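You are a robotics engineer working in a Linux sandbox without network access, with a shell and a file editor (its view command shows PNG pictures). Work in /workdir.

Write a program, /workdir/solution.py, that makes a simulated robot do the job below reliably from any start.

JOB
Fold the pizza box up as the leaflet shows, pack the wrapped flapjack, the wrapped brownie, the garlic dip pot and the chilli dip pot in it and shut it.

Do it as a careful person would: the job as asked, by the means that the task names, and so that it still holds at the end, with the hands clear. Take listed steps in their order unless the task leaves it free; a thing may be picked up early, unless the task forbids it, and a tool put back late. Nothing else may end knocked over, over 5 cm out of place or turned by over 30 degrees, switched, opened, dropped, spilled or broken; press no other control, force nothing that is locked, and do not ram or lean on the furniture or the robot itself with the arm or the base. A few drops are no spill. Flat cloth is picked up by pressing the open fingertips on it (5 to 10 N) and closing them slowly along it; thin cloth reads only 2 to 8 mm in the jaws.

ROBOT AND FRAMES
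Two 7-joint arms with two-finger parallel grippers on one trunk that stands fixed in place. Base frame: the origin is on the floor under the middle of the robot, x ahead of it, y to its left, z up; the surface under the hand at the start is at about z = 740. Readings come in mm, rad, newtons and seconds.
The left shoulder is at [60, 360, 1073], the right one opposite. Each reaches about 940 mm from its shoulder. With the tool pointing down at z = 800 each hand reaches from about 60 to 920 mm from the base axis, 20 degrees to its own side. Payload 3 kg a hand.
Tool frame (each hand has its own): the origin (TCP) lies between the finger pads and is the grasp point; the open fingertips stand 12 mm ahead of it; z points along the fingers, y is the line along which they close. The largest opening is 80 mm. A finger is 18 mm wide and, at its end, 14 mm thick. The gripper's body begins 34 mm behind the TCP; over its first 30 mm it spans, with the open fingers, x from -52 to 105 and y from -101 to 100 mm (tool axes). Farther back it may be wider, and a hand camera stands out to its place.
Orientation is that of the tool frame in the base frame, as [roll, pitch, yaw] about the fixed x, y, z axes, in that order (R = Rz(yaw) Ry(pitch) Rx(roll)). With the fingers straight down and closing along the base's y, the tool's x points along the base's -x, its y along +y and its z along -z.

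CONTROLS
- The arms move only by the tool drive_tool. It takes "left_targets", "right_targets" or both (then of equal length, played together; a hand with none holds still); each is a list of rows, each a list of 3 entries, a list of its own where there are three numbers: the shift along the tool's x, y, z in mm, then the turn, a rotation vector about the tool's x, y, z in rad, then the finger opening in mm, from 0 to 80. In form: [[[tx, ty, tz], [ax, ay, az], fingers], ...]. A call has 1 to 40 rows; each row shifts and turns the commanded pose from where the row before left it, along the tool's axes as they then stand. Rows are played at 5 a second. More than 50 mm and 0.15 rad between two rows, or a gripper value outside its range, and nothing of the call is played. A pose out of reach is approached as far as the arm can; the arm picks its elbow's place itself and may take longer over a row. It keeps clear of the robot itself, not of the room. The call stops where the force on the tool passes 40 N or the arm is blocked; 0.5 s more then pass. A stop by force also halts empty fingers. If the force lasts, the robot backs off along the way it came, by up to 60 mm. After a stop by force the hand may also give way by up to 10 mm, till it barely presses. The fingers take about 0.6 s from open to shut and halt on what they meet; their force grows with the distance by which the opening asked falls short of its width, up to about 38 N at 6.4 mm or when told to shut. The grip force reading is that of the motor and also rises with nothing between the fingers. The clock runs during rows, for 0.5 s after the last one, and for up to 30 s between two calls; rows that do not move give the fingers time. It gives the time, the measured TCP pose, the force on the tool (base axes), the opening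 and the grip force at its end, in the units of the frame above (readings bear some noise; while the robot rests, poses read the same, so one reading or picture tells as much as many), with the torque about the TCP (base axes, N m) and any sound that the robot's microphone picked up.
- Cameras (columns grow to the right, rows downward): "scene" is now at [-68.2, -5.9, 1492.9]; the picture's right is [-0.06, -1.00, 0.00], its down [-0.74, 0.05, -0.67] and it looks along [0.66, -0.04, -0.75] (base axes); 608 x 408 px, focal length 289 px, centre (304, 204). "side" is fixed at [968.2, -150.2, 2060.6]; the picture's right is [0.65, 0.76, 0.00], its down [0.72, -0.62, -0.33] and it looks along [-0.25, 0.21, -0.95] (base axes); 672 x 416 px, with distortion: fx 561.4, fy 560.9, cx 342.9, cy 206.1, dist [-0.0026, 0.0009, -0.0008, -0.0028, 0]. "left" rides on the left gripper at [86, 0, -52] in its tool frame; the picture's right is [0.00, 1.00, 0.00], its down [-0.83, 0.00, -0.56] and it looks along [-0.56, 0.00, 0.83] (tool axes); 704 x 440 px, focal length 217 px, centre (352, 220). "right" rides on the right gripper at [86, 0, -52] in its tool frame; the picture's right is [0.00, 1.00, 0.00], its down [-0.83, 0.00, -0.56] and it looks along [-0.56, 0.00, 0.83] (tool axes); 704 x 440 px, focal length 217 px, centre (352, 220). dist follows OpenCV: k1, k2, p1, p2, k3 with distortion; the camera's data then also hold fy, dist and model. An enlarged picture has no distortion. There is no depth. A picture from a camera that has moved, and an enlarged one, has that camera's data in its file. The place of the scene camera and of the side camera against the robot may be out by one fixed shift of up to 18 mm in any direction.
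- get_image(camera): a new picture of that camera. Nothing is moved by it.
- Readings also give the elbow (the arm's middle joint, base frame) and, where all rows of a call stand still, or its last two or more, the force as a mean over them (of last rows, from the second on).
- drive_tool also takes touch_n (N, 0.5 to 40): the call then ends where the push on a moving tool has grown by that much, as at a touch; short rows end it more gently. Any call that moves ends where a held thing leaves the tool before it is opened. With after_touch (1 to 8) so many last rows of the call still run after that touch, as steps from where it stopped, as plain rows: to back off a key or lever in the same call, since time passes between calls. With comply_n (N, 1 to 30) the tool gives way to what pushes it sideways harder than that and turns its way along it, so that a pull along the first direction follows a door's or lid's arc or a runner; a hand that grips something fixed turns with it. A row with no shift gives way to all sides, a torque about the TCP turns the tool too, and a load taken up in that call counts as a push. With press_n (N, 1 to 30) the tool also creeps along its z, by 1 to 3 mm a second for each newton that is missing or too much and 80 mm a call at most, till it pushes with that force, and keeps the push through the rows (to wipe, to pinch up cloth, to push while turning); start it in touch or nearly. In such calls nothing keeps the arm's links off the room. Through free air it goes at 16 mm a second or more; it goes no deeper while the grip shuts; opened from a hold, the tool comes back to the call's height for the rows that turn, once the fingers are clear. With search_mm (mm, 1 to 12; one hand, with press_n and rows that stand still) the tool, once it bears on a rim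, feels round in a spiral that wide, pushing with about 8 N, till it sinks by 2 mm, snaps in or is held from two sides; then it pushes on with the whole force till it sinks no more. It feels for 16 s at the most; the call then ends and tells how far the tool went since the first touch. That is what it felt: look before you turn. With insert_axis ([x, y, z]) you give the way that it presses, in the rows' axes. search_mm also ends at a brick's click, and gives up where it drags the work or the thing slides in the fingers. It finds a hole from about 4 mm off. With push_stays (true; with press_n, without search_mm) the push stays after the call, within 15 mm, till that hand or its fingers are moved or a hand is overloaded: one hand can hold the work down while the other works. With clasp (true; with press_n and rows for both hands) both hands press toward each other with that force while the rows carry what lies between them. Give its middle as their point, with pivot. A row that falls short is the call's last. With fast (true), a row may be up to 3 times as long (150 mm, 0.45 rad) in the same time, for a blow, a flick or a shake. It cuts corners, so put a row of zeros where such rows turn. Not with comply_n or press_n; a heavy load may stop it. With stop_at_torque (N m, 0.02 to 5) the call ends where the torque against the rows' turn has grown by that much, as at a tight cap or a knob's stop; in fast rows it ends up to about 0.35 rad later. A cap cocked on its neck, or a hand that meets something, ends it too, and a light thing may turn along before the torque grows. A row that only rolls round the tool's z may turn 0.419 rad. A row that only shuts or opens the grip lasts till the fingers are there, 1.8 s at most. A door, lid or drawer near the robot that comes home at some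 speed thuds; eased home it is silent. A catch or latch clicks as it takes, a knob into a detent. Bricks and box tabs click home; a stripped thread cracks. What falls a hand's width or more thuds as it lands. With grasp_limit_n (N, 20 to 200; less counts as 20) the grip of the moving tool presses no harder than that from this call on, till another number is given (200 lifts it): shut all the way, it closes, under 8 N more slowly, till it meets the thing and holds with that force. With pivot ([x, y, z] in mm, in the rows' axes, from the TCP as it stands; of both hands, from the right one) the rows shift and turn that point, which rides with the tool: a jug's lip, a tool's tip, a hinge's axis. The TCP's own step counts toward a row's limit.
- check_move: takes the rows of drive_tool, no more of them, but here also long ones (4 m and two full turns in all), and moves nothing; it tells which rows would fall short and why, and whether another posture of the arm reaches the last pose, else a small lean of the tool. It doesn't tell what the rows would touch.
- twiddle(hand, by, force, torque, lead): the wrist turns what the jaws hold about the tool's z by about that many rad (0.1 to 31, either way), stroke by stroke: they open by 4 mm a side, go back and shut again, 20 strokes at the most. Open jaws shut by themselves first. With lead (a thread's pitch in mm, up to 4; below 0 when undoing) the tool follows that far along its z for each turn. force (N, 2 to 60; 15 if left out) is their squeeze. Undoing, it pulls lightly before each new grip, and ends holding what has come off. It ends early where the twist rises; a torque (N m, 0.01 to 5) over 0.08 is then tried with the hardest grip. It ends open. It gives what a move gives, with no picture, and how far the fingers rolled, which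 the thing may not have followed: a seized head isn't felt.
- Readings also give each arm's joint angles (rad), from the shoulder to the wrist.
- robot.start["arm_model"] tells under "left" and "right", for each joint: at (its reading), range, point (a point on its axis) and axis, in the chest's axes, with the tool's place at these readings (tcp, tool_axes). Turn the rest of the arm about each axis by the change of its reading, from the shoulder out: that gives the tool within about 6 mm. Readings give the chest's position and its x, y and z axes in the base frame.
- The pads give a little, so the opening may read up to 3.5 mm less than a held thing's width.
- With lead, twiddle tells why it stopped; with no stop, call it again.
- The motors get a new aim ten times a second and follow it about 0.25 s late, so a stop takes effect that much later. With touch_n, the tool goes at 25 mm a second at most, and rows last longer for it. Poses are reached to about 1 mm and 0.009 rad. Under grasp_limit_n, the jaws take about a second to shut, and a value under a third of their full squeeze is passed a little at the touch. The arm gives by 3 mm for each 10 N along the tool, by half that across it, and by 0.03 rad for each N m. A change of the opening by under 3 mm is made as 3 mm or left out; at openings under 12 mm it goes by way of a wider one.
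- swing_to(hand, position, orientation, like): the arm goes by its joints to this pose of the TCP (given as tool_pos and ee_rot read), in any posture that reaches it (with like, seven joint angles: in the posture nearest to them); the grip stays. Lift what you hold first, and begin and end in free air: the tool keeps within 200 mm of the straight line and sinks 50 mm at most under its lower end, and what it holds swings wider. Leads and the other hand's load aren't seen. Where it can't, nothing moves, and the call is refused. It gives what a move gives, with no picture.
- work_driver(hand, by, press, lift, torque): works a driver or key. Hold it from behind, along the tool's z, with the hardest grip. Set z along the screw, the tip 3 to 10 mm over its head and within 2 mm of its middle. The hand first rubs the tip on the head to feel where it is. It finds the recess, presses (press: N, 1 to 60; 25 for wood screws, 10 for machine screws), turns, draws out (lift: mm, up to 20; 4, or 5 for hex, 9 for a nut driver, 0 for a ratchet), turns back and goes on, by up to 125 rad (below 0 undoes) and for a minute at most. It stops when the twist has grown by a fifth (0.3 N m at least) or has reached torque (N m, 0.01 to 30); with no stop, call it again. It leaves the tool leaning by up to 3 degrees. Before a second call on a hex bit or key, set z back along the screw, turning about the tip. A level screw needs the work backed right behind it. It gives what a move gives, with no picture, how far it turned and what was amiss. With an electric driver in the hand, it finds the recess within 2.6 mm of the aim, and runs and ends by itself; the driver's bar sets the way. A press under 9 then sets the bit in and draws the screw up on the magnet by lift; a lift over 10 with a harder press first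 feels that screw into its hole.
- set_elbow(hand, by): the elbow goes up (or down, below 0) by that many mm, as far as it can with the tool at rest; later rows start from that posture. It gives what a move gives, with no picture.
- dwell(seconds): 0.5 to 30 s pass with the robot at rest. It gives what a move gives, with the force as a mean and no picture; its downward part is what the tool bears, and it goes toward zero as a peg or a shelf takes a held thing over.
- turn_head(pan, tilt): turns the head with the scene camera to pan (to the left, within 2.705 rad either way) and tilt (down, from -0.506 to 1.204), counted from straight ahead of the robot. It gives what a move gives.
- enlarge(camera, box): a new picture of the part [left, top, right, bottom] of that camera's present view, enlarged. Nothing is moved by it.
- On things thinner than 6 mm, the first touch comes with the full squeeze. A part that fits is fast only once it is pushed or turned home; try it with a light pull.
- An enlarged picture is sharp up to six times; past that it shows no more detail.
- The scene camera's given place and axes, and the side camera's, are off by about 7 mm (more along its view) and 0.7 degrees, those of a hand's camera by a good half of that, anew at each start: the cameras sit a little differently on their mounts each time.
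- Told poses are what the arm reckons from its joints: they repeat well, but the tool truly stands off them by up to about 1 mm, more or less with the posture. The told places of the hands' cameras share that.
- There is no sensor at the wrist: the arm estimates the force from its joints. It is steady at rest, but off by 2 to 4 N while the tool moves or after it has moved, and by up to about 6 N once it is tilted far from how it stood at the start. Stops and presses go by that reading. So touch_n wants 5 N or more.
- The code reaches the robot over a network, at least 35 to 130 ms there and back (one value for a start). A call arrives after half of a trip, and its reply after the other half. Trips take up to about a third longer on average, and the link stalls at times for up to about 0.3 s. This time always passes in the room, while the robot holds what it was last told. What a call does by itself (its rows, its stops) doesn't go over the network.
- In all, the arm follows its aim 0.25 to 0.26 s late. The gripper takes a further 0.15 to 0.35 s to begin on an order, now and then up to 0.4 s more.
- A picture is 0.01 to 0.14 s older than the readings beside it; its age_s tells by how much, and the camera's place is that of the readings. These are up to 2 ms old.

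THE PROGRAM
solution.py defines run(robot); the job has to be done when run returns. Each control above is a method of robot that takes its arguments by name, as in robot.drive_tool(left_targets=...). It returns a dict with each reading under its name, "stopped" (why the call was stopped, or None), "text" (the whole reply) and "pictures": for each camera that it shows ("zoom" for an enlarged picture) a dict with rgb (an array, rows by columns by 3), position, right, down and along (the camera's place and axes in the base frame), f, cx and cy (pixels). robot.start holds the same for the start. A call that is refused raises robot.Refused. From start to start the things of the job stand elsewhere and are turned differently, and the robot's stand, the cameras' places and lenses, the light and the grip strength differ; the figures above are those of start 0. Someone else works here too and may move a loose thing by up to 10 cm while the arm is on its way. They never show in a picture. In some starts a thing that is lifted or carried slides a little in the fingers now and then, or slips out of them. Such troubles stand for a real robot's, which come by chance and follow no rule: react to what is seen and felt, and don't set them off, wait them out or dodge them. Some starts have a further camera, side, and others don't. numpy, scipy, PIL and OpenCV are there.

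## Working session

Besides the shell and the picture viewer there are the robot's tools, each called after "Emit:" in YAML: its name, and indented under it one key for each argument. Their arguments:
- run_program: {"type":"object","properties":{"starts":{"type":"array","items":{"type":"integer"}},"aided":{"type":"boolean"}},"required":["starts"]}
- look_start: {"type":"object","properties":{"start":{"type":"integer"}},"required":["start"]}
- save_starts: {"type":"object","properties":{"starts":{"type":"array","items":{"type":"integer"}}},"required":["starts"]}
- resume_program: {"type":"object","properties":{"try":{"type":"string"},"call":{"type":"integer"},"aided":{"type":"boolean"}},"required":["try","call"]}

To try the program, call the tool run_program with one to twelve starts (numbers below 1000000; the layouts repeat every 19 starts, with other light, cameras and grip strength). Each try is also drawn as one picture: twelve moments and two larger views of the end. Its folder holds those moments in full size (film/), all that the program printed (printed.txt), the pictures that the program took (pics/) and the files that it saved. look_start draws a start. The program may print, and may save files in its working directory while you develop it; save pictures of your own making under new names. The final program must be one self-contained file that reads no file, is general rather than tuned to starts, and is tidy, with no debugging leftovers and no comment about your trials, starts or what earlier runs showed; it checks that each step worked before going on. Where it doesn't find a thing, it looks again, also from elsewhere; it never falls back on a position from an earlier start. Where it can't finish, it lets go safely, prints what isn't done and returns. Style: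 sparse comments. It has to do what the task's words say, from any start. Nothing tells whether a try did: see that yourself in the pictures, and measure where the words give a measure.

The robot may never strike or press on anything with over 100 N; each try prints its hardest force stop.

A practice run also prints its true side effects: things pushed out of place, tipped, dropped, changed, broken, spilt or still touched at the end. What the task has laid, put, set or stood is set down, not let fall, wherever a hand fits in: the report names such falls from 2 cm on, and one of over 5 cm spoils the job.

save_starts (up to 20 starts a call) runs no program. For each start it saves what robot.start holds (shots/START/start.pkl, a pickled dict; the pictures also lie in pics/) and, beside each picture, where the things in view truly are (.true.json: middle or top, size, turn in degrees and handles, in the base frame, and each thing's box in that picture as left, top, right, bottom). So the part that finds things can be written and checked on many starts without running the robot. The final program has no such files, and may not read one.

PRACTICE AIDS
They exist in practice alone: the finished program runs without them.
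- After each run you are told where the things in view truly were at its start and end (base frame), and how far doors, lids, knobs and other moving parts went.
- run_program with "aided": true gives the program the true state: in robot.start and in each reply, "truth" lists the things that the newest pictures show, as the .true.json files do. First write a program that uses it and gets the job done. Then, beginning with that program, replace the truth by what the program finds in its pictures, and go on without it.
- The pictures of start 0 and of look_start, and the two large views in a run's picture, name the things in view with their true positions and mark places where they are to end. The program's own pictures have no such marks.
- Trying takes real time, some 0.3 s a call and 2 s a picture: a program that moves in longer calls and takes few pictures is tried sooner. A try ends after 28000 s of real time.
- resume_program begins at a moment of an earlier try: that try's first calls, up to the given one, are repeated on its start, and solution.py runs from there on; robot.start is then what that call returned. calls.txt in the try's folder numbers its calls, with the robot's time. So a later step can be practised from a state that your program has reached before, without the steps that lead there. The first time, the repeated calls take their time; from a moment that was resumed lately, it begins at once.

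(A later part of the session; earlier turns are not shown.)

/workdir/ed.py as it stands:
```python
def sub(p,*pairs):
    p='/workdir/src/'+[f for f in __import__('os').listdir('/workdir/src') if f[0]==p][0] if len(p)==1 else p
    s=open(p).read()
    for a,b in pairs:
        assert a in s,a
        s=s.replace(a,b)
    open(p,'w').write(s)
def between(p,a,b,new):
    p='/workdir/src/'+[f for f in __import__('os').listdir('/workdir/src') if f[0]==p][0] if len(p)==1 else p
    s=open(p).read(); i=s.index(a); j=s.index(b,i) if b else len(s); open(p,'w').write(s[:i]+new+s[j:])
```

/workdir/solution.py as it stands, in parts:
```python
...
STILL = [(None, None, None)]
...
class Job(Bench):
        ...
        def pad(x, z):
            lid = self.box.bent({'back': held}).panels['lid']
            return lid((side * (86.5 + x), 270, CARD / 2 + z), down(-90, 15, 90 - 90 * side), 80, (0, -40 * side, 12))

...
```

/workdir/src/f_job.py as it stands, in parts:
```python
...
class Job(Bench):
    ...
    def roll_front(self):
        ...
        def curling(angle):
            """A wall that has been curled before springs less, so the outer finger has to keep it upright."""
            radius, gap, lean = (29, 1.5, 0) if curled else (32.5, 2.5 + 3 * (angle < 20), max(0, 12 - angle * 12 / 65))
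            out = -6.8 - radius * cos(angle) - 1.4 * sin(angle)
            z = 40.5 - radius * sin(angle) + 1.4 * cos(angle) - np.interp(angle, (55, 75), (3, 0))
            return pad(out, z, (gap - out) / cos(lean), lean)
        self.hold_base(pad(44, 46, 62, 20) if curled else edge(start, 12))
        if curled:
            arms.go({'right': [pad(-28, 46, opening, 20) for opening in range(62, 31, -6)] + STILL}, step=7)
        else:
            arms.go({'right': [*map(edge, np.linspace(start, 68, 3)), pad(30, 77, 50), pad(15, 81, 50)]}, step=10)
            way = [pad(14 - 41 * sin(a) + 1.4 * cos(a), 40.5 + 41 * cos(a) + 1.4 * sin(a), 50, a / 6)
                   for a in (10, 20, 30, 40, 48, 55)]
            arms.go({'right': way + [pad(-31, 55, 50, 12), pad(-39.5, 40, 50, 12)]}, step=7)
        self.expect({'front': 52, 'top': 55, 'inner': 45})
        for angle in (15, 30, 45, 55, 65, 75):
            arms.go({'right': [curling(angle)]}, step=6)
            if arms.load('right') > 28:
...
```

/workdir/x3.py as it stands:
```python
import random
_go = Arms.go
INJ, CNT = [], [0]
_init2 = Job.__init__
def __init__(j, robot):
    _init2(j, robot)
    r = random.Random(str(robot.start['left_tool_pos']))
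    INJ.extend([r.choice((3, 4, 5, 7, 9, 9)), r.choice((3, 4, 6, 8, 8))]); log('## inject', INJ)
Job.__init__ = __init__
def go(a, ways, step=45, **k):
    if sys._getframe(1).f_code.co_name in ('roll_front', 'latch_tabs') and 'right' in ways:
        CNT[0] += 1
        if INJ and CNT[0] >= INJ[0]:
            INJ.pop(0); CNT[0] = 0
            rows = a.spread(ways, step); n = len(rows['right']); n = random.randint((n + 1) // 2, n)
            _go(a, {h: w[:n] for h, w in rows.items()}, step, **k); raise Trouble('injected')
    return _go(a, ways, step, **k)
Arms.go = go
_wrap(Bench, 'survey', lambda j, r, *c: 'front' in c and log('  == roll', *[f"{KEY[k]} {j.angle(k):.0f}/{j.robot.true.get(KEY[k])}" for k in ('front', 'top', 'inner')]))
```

```bash
cd /workdir; grep -l "passed its limit" runs/09*/log.txt runs/10*/log.txt 2>/dev/null | wc -l; grep -h "passed its limit" runs/09*/log.txt runs/10*/log.txt 2>/dev/null | sed -E 's/ +/ /g' | cut -c1-190
```

```text
16
[26 35] lead:847<slide:858 l[ -9 144 4]F[-5 -2 2]o0g20 r[ -17 -123 4]F[2 0 1]o6 STOP stopped in row 20 (right hand): the force on the tool passed its limit at 40 N (the readings are fro ['st
PRINT moving the box: stopped in row 20 (right hand): the force on the tool passed its limit at 40 N (the readings are from after the stop); the commanded pose is now the measured one
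[26 36] lead:847<slide:858 l[ 7 199 4]F[-1 0 2]o0g18 r[-54 -43 3]F[2 0 2]o6 STOP stopped in row 24 (right hand): the force on the tool passed its limit at 40 N (the readings are fro ['stoppe
PRINT moving the box: stopped in row 24 (right hand): the force on the tool passed its limit at 40 N (the readings are from after the stop); the commanded pose is now the measured one
[26 38] lead:847<slide:858 l[-148 167 4]F[-3 -2 5]o0g19 r[ 2 -64 3]F[-4 0 4]o10 STOP stopped in row 31 (right hand): the force on the tool passed its limit at 40 N (the readings are fro ['st
PRINT moving the box: stopped in row 31 (right hand): the force on the tool passed its limit at 40 N (the readings are from after the stop); the commanded pose is now the measured one
[26 36] lead:847<slide:858 l[-117 178 4]F[-1 -2 -1]o0g19 r[-20 -81 3]F[-4 0 4]o9 STOP stopped in row 28 (right hand): the force on the tool passed its limit at 40 N (the readings are fro ['s
PRINT moving the box: stopped in row 28 (right hand): the force on the tool passed its limit at 40 N (the readings are from after the stop); the commanded pose is now the measured one
[36 49] press:217<slide:857 l[110 75 3]F[ 1 -1 0]o8g3 r[-110 -46 3]F[ 0 -1 1]o0g25 STOP stopped in row 6 (left hand): the force on the tool passed its limit at 40 N (the readings are from ['
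PRINT moving the box: stopped in row 6 (left hand): the force on the tool passed its limit at 40 N (the readings are from after the stop); the commanded pose is now the measured one
[26 35] lead:847<slide:858 l[-143 162 4]F[1 0 2]o0g25 r[-40 -81 3]F[-2 -2 3]o10 STOP stopped in row 21 (right hand): the force on the tool passed its limit at 40 N (the readings are fro ['st
PRINT moving the box: stopped in row 21 (right hand): the force on the tool passed its limit at 40 N (the readings are from after the stop); the commanded pose is now the measured one
[39 57] lead:847<slide:858 l[ 39 179 3]F[-1 -2 2]o0g26 r[-23 -63 3]F[1 2 0]o6g3 STOP stopped in row 24 (right hand): the force on the tool passed its limit at 40 N (the readings are fro ['st
PRINT moving the box: stopped in row 24 (right hand): the force on the tool passed its limit at 40 N (the readings are from after the stop); the commanded pose is now the measured one
[26 36] lead:847<slide:858 l[-170 146 4]F[ 1 -1 2]o0g26 r[-17 -70 3]F[-1 -3 4]o10 STOP stopped in row 24 (right hand): the force on the tool passed its limit at 40 N (the readings are fro ['
PRINT moving the box: stopped in row 24 (right hand): the force on the tool passed its limit at 40 N (the readings are from after the stop); the commanded pose is now the measured one
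[40 58] lead:847<slide:858 l[ 74 154 3]F[0 0 2]o0g26 r[-48 -65 3]F[0 0 2]o8 STOP stopped in row 15 (right hand): the force on the tool passed its limit at 40 N (the readings are fro ['stoppe
PRINT moving the box: stopped in row 15 (right hand): the force on the tool passed its limit at 40 N (the readings are from after the stop); the commanded pose is now the measured one
[26 39] lead:850<slide:861 l[-163 170 4]F[ 1 0 -1]o0g20 r[ 1 -35 4]F[-2 0 3]o10 STOP stopped in row 26 (right hand): the force on the tool passed its limit at 40 N (the readings are fro ['st
PRINT moving the box: stopped in row 26 (right hand): the force on the tool passed its limit at 40 N (the readings are from after the stop); the commanded pose is now the measured one
[26 32] lead:850<slide:861 l[ 34 124 4]F[ 0 -1 0]o0g28 r[ -59 -114 3]F[-1 0 0]o2 STOP stopped in row 10 (right hand): the force on the tool passed its limit at 40 N (the readings are fro ['s
PRINT moving the box: stopped in row 10 (right hand): the force on the tool passed its limit at 40 N (the readings are from after the stop); the commanded pose is now the measured one
[278 446] roll_front:1107 r[-49 -78 45]F[-1 0 2]o45 STOP stopped in row 2 (right hand): the force on the tool passed its limit at 48 N (the readings are from ['stopped in row 2 (right hand):
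PRINT front wall rolled over: stopped in row 2 (right hand): the force on the tool passed its limit at 48 N (the readings are from after the stop); the commanded pose is now the measured one
[26 37] lead:850<slide:861 l[-139 170 4]F[0 0 0]o0g17 r[ -1 -69 3]F[-1 -1 3]o0g18 STOP stopped in row 30 (right hand): the force on the tool passed its limit at 40 N (the readings are fro ['
PRINT moving the box: stopped in row 30 (right hand): the force on the tool passed its limit at 40 N (the readings are from after the stop); the commanded pose is now the measured one
[26 33] lead:850<slide:861 l[ 0 169 4]F[-2 1 2]o0g32 r[ -66 -100 3]F[-1 0 2]o0 STOP stopped in row 13 (right hand): the force on the tool passed its limit at 40 N (the readings are fro ['sto
PRINT moving the box: stopped in row 13 (right hand): the force on the tool passed its limit at 40 N (the readings are from after the stop); the commanded pose is now the measured one
[39 51] lead:850<slide:861 l[ 70 132 3]F[-1 1 1]o0g32 r[ -53 -105 2]F[-2 1 4]o0 STOP stopped in row 13 (right hand): the force on the tool passed its limit at 40 N (the readings are fro ['st
PRINT moving the box: stopped in row 13 (right hand): the force on the tool passed its limit at 40 N (the readings are from after the stop); the commanded pose is now the measured one
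[52 67] lead:850<slide:861 l[99 98 4]F[ 0 1 -2]o0g31 r[-82 -95 2]F[-2 1 2]o0 STOP stopped in row 6 (right hand): the force on the tool passed its limit at 40 N (the readings are from ['stopp
PRINT moving the box: stopped in row 6 (right hand): the force on the tool passed its limit at 40 N (the readings are from after the stop); the commanded pose is now the measured one
[175 295] fold_ears:1037 r[ -64 -100 16]F[-1 1 0]o0g23 STOP stopped in row 9 (left hand): the force on the tool passed its limit at 40 N (the readings are from ['stopped in row 9 (left hand)
PRINT front ears in: stopped in row 9 (left hand): the force on the tool passed its limit at 40 N (the readings are from after the stop); the commanded pose is now the measured one
[275 457] roll_front:1106 r[-49 -81 29]F[3 0 1]o34 STOP stopped in row 2 (left hand): the force on the tool passed its limit at 40 N (the readings are from ['stopped in row 2 (left hand): th
PRINT front wall rolled over: stopped in row 2 (left hand): the force on the tool passed its limit at 40 N (the readings are from after the stop); the commanded pose is now the measured one
[317 502] roll_front:1111 l[31 60 11]F[0 0 0]o0g21 STOP stopped in row 2 (right hand): the force on the tool passed its limit at 40 N (the readings are from ['stopped in row 2 (right hand): 
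[196 326] raise_front:1074 r[ -21 -179 17]F[-1 1 0]o0g18 STOP stopped in row 9 (left hand): the force on the tool passed its limit at 40 N (the readings are from ['stopped in row 9 (left han
PRINT front wall up: stopped in row 9 (left hand): the force on the tool passed its limit at 40 N (the readings are from after the stop); the commanded pose is now the measured one
```

```bash
cd /workdir && for d in runs/105_start*; do echo "== $d $(grep -h '## inject' $d/log.txt)"; grep -hE "== roll|roll_front:(1098|1103)|PRINT" $d/log.txt | sed -E 's/ +/ /g; s/\(lF[^)]*\)//' | cut -c1-130; done
```

```text
== runs/105_start162 ## inject [9, 6]
 == roll Fw 8/7.8 Top 0/0.7 In 0/-0.0
 == roll Fw 46/42.9 Top 0/6.0 In 0/1.4
[247 412] roll_front:1103  r[-48 -81 38]F[ 3 -4 7]o50 Fw=91.5 Lfe=104.5 Top=69.6 In=19.4 Rfe=107.9
PRINT front wall rolled over: injected
 == roll Fw 66/89.6 Top 63/70.2 In 48/107.7
[273 454] roll_front:1098  r[-49 -84 40]F[ 1 -2 1]o32 
PRINT front wall rolled over: stopped in row 2 (left hand): the force on the tool passed its limit at 40 N (the readings are from 
 == roll Fw 52/51.6 Top 56/53.2 In 56/59.6
[290 482] roll_front:1098  r[-49 -85 40]F[ 0 -7 0]o39g40 box=[563 183 741 -7 0] Fw=73.6 Top=-4.0 Rs=81.4 In=105.3
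PRINT front wall rolled over: injected
 == roll Fw 50/51.5 Top 34/19.3 In 49/62.6
[307 511] roll_front:1098  r[-49 -85 40]F[ 0 -6 0]o41g35 box=[565 191 741 -8 0] Fw=74.3 Top=-3.2 In=87.8
PRINT front wall rolled over: the wall jams
 == roll Fw 51/51.5 Top 31/22.9 In 51/62.6
PRINT Not done: front wall rolled over, back wall up, right wing in, left wing in, flap in, wrapped flapjack packed, wrapped brown
== runs/105_start165 ## inject [9, 8]
 == roll Fw 8/7.7 Top 0/0.4 In 0/-0.0
 == roll Fw 46/43.1 Top 0/6.7 In 0/1.4
[217 348] roll_front:1103  r[-47 -80 39]F[ 0 -4 8]o50 Lfe=104.1 Rfe=109.1 Fw=91.6 Top=68.8 In=20.1
PRINT front wall rolled over: injected
 == roll Fw 49/52.0 Top 38/55.0 In 55/35.8
[243 389] roll_front:1098  r[-49 -84 40]F[ 1 -1 -2]o32 Fw=87.5 Top=57.7
PRINT front wall rolled over: injected
 == roll Fw 50/52.0 Top 53/55.1 In 44/41.8
[268 429] roll_front:1098  r[-49 -86 40]F[-1 -8 0]o43g27 box=[535 225 741 -11 0] Fw=72.1 Top=25.9 In=69.6
PRINT front wall rolled over: stopped in row 3 (right hand): the held thing left the tool; the commanded pose is now the measured 
 == roll Fw 49/49.9 Top 47/46.0 In 55/57.8
[314 498] roll_front:1098  r[-49 -87 40]F[-3 -7 1]o42g23 box=[533 231 741 -10 0] Fw=72.2 Top=10.7 In=88.3
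PRINT front wall rolled over: the wall jams
 == roll Fw 50/52.0 Top 34/30.4 In 52/57.7
PRINT Not done: front wall rolled over, back wall up, right wing in, left wing in, flap in, wrapped flapjack packed, wrapped brown
== runs/105_start166 ## inject [3, 8]
 == roll Fw 8/7.5 Top 0/1.1 In 0/-0.0
 == roll Fw 46/39.7 Top 0/12.8 In 0/1.4
[215 350] roll_front:1103  r[-48 -83 37]F[ 0 -3 8]o50 Rfe=102.4 Fw=91.2 Top=71.4 In=18.9 Lfe=100.8
PRINT front wall rolled over: injected
 == roll Fw 48/50.3 Top 65/43.0 In 50/7.5
[232 378] roll_front:1098  r[-50 -84 40]F[ 0 -1 2]o33 Fw=88.4 Top=72.5 In=13.1
PRINT front wall rolled over: injected
 == roll Fw 51/52.2 Top 49/56.6 In 48/37.8
[257 420] roll_front:1098  r[-49 -84 40]F[ 1 -4 -2]o33 Fw=87.5
 == roll Fw 85/89.3 Top 63/79.9 In 96/98.8
== runs/105_start169 ## inject [7, 8]
 == roll Fw 7/6.9 Top 0/1.4 In 0/-0.0
 == roll Fw 46/39.4 Top 0/14.5 In 0/1.4
[213 356] roll_front:1103  r[-48 -83 37]F[-1 -2 2]o49 Ls=87.5 Fw=90.9 Top=81.2 Rfe=95.1 In=10.7 Lfe=97.6
PRINT front wall rolled over: injected
 == roll Fw 48/51.9 Top 36/57.0 In 54/27.0
[237 394] roll_front:1098  r[-49 -85 40]F[ 1 -3 -1]o32 Fw=89.6 Top=61.8 In=28.9
PRINT front wall rolled over: injected
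 == roll Fw 48/52.2 Top 38/57.1 In 58/36.2
[262 437] roll_front:1098  r[-49 -85 41]F[-2 -8 0]o45g26 Fw=73.5 Top=31.7 In=52.2
 == roll Fw 47/49.8 Top 54/51.8 In 49/51.0
[299 492] roll_front:1098  r[-50 -86 40]F[-1 -8 -1]o42g24 box=[565 218 741 -7 0] Fw=73.0 Top=25.6 In=78.3
PRINT front wall rolled over: the wall jams
 == roll Fw 50/52.2 Top 50/43.6 In 49/55.0
PRINT Not done: front wall rolled over, back wall up, right wing in, left wing in, flap in, wrapped flapjack packed, wrapped brown
== runs/105_start174 ## inject [4, 8]
 == roll Fw 8/7.6 Top 0/0.3 In 0/-0.0
 == roll Fw 46/37.6 Top 0/16.3 In 0/2.2
[226 369] roll_front:1103  r[-49 -80 38]F[ 0 -4 7]o49 Fw=91.5 Top=67.1 Rfe=107.4 In=23.6 Lfe=101.4
PRINT front wall rolled over: injected
 == roll Fw 49/50.7 Top 66/41.1 In 50/17.6
[244 399] roll_front:1098  r[-50 -83 41]F[ 0 -3 1]o33 Fw=90.6 Top=60.8 In=24.8
PRINT front wall rolled over: injected
 == roll Fw 50/52.1 Top 51/56.1 In 45/32.6
[269 443] roll_front:1098  r[-50 -82 40]F[ 0 -3 -1]o33 Fw=90.6
 == roll Fw 85/89.3 Top 65/80.3 In 96/98.5
== runs/105_start175 ## inject [5, 8]
 == roll Fw 8/7.5 Top 0/1.3 In 0/-0.0
 == roll Fw 45/42.1 Top 0/8.7 In 0/1.4
[221 355] roll_front:1103  r[-47 -81 38]F[-1 -5 7]o50 Fw=91.7 Lfe=101.8 In=28.4 Top=62.5 Rfe=112.0
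PRINT front wall rolled over: injected
 == roll Fw 48/51.6 Top 36/41.6 In 35/28.2
[243 390] roll_front:1098  r[-48 -83 40]F[ 0 -2 0]o33 Fw=90.5 In=35.9 Top=54.8
PRINT front wall rolled over: injected
 == roll Fw 48/52.0 Top 37/50.1 In 54/40.6
[267 429] roll_front:1098  r[-49 -83 39]F[-2 -2 -1]o32 Fw=88.6 In=43.3 Top=53.8
 == roll Fw 85/89.3 Top 66/80.2 In 97/98.6
== runs/105_start176 ## inject [9, 8]
 == roll Fw 8/6.9 Top 0/1.4 In 0/0.0
 == roll Fw 46/39.2 Top 0/15.2 In 0/1.4
[209 348] roll_front:1103  r[-48 -82 38]F[ 0 -6 6]o50 Lfe=101.7 In=28.6 Top=64.7 Fw=91.6 Rfe=109.5
PRINT front wall rolled over: injected
 == roll Fw 67/89.6 Top 60/70.2 In 47/107.8
[235 391] roll_front:1098  r[-49 -83 41]F[-1 -1 -1]o32 box=[538 232 741 -11 0]
PRINT front wall rolled over: injected
 == roll Fw 50/51.5 Top 59/55.4 In 54/63.3
[260 431] roll_front:1098  r[-49 -84 39]F[-1 -5 -3]o32 Fw=86.7
 == roll Fw 85/89.4 Top 66/78.9 In 97/99.8
== runs/105_start177 ## inject [4, 4]
 == roll Fw 7/7.1 Top 0/1.4 In 0/0.0
PRINT front wall up: stopped in row 9 (left hand): the force on the tool passed its limit at 40 N (the readings are from after the
 == roll Fw 10/10.9 Top 0/1.4 In 0/1.4
 == roll Fw 44/44.6 Top 0/1.4 In 0/1.4
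[227 379] roll_front:1103  r[-48 -82 39]F[-2 -3 6]o50 Fw=91.4 Rfe=105.8 Top=71.3 Lfe=103.8 In=16.7
PRINT front wall rolled over: injected
 == roll Fw 49/51.6 Top 61/50.4 In 46/6.9
[262 434] roll_front:1098  r[-49 -84 42]F[ 0 -1 -1]o32 Fw=89.2 Top=72.1 In=10.3
PRINT front wall rolled over: injected
 == roll Fw 49/52.1 Top 34/56.8 In 36/8.0
[283 470] roll_front:1098  r[-50 -84 41]F[ 0 -4 -1]o32 Fw=88.1 Top=73.3 In=11.7
 == roll Fw 86/89.3 Top 66/79.9 In 97/98.9
== runs/105_start178 ## inject [9, 3]
 == roll Fw 8/7.6 Top 0/0.3 In 0/0.0
 == roll Fw 46/38.7 Top 0/15.9 In 0/1.4
[240 388] roll_front:1103  r[-48 -81 36]F[ 0 -3 5]o50 Rfe=98.1 Fw=91.1 Top=79.5 Lfe=99.8 In=11.5
PRINT front wall rolled over: injected
 == roll Fw 49/51.7 Top 39/57.0 In 54/32.3
[266 430] roll_front:1098  r[-49 -84 38]F[ 0 -4 -2]o32 Fw=86.7 Top=61.8 In=34.7
PRINT front wall rolled over: injected
 == roll Fw 50/51.9 Top 46/57.0 In 49/32.2
[284 460] roll_front:1098  r[-49 -84 41]F[ 0 -5 -2]o33 Fw=88.2
 == roll Fw 84/89.3 Top 62/79.4 In 96/99.3
== runs/105_start179 ## inject [9, 3]
 == roll Fw 8/7.7 Top 0/1.4 In 0/0.0
 == roll Fw 45/44.1 Top 0/3.4 In 0/1.4
[212 343] roll_front:1103  r[-48 -80 37]F[ 0 -3 4]o50 Fw=91.5 Rfe=106.1 Lfe=107.0 Top=75.6 In=14.0
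PRINT front wall rolled over: injected
 == roll Fw 67/89.6 Top 61/70.2 In 47/107.8
[236 381] roll_front:1098  r[-49 -82 39]F[ 0 -3 -2]o32 
PRINT front wall rolled over: injected
 == roll Fw 50/51.9 Top 61/55.9 In 54/62.0
[253 409] roll_front:1098  r[-49 -82 39]F[ 0 -3 -2]o32 Fw=89.3
 == roll Fw 85/89.4 Top 66/79.0 In 97/99.7
```

```bash
cd /workdir && python3 - <<'E'
from ed import *
sub('f',("""            arms.go({'right': [pad(-28, 46, opening, 20) for opening in range(62, 31, -6)] + STILL}, step=7)
""","""            way = [pad(np.interp(opening, (32, 44), (-28, -18)), 46, opening, 20) for opening in range(62, 31, -6)]
            arms.go({'right': way + STILL}, step=7)
"""),("""            radius, gap, lean = (29, 1.5, 0) if curled else (32.5, 2.5 + 3 * (angle < 20), max(0, 12 - angle * 12 / 65))
""","""            lean = 0 if curled else np.interp(angle, (0, 65), (12, 0))
            radius, gap = (29, 1.5) if curled else (32.5, 2.5 + 3 * (angle < 20))
"""))
E
awk 'length>120{print FILENAME": "FNR}' src/*.py; ./build && cp solution.py cand_106.py && ./build dev "until=back wall up" extra=x3.py
```

```text
(no output)
```

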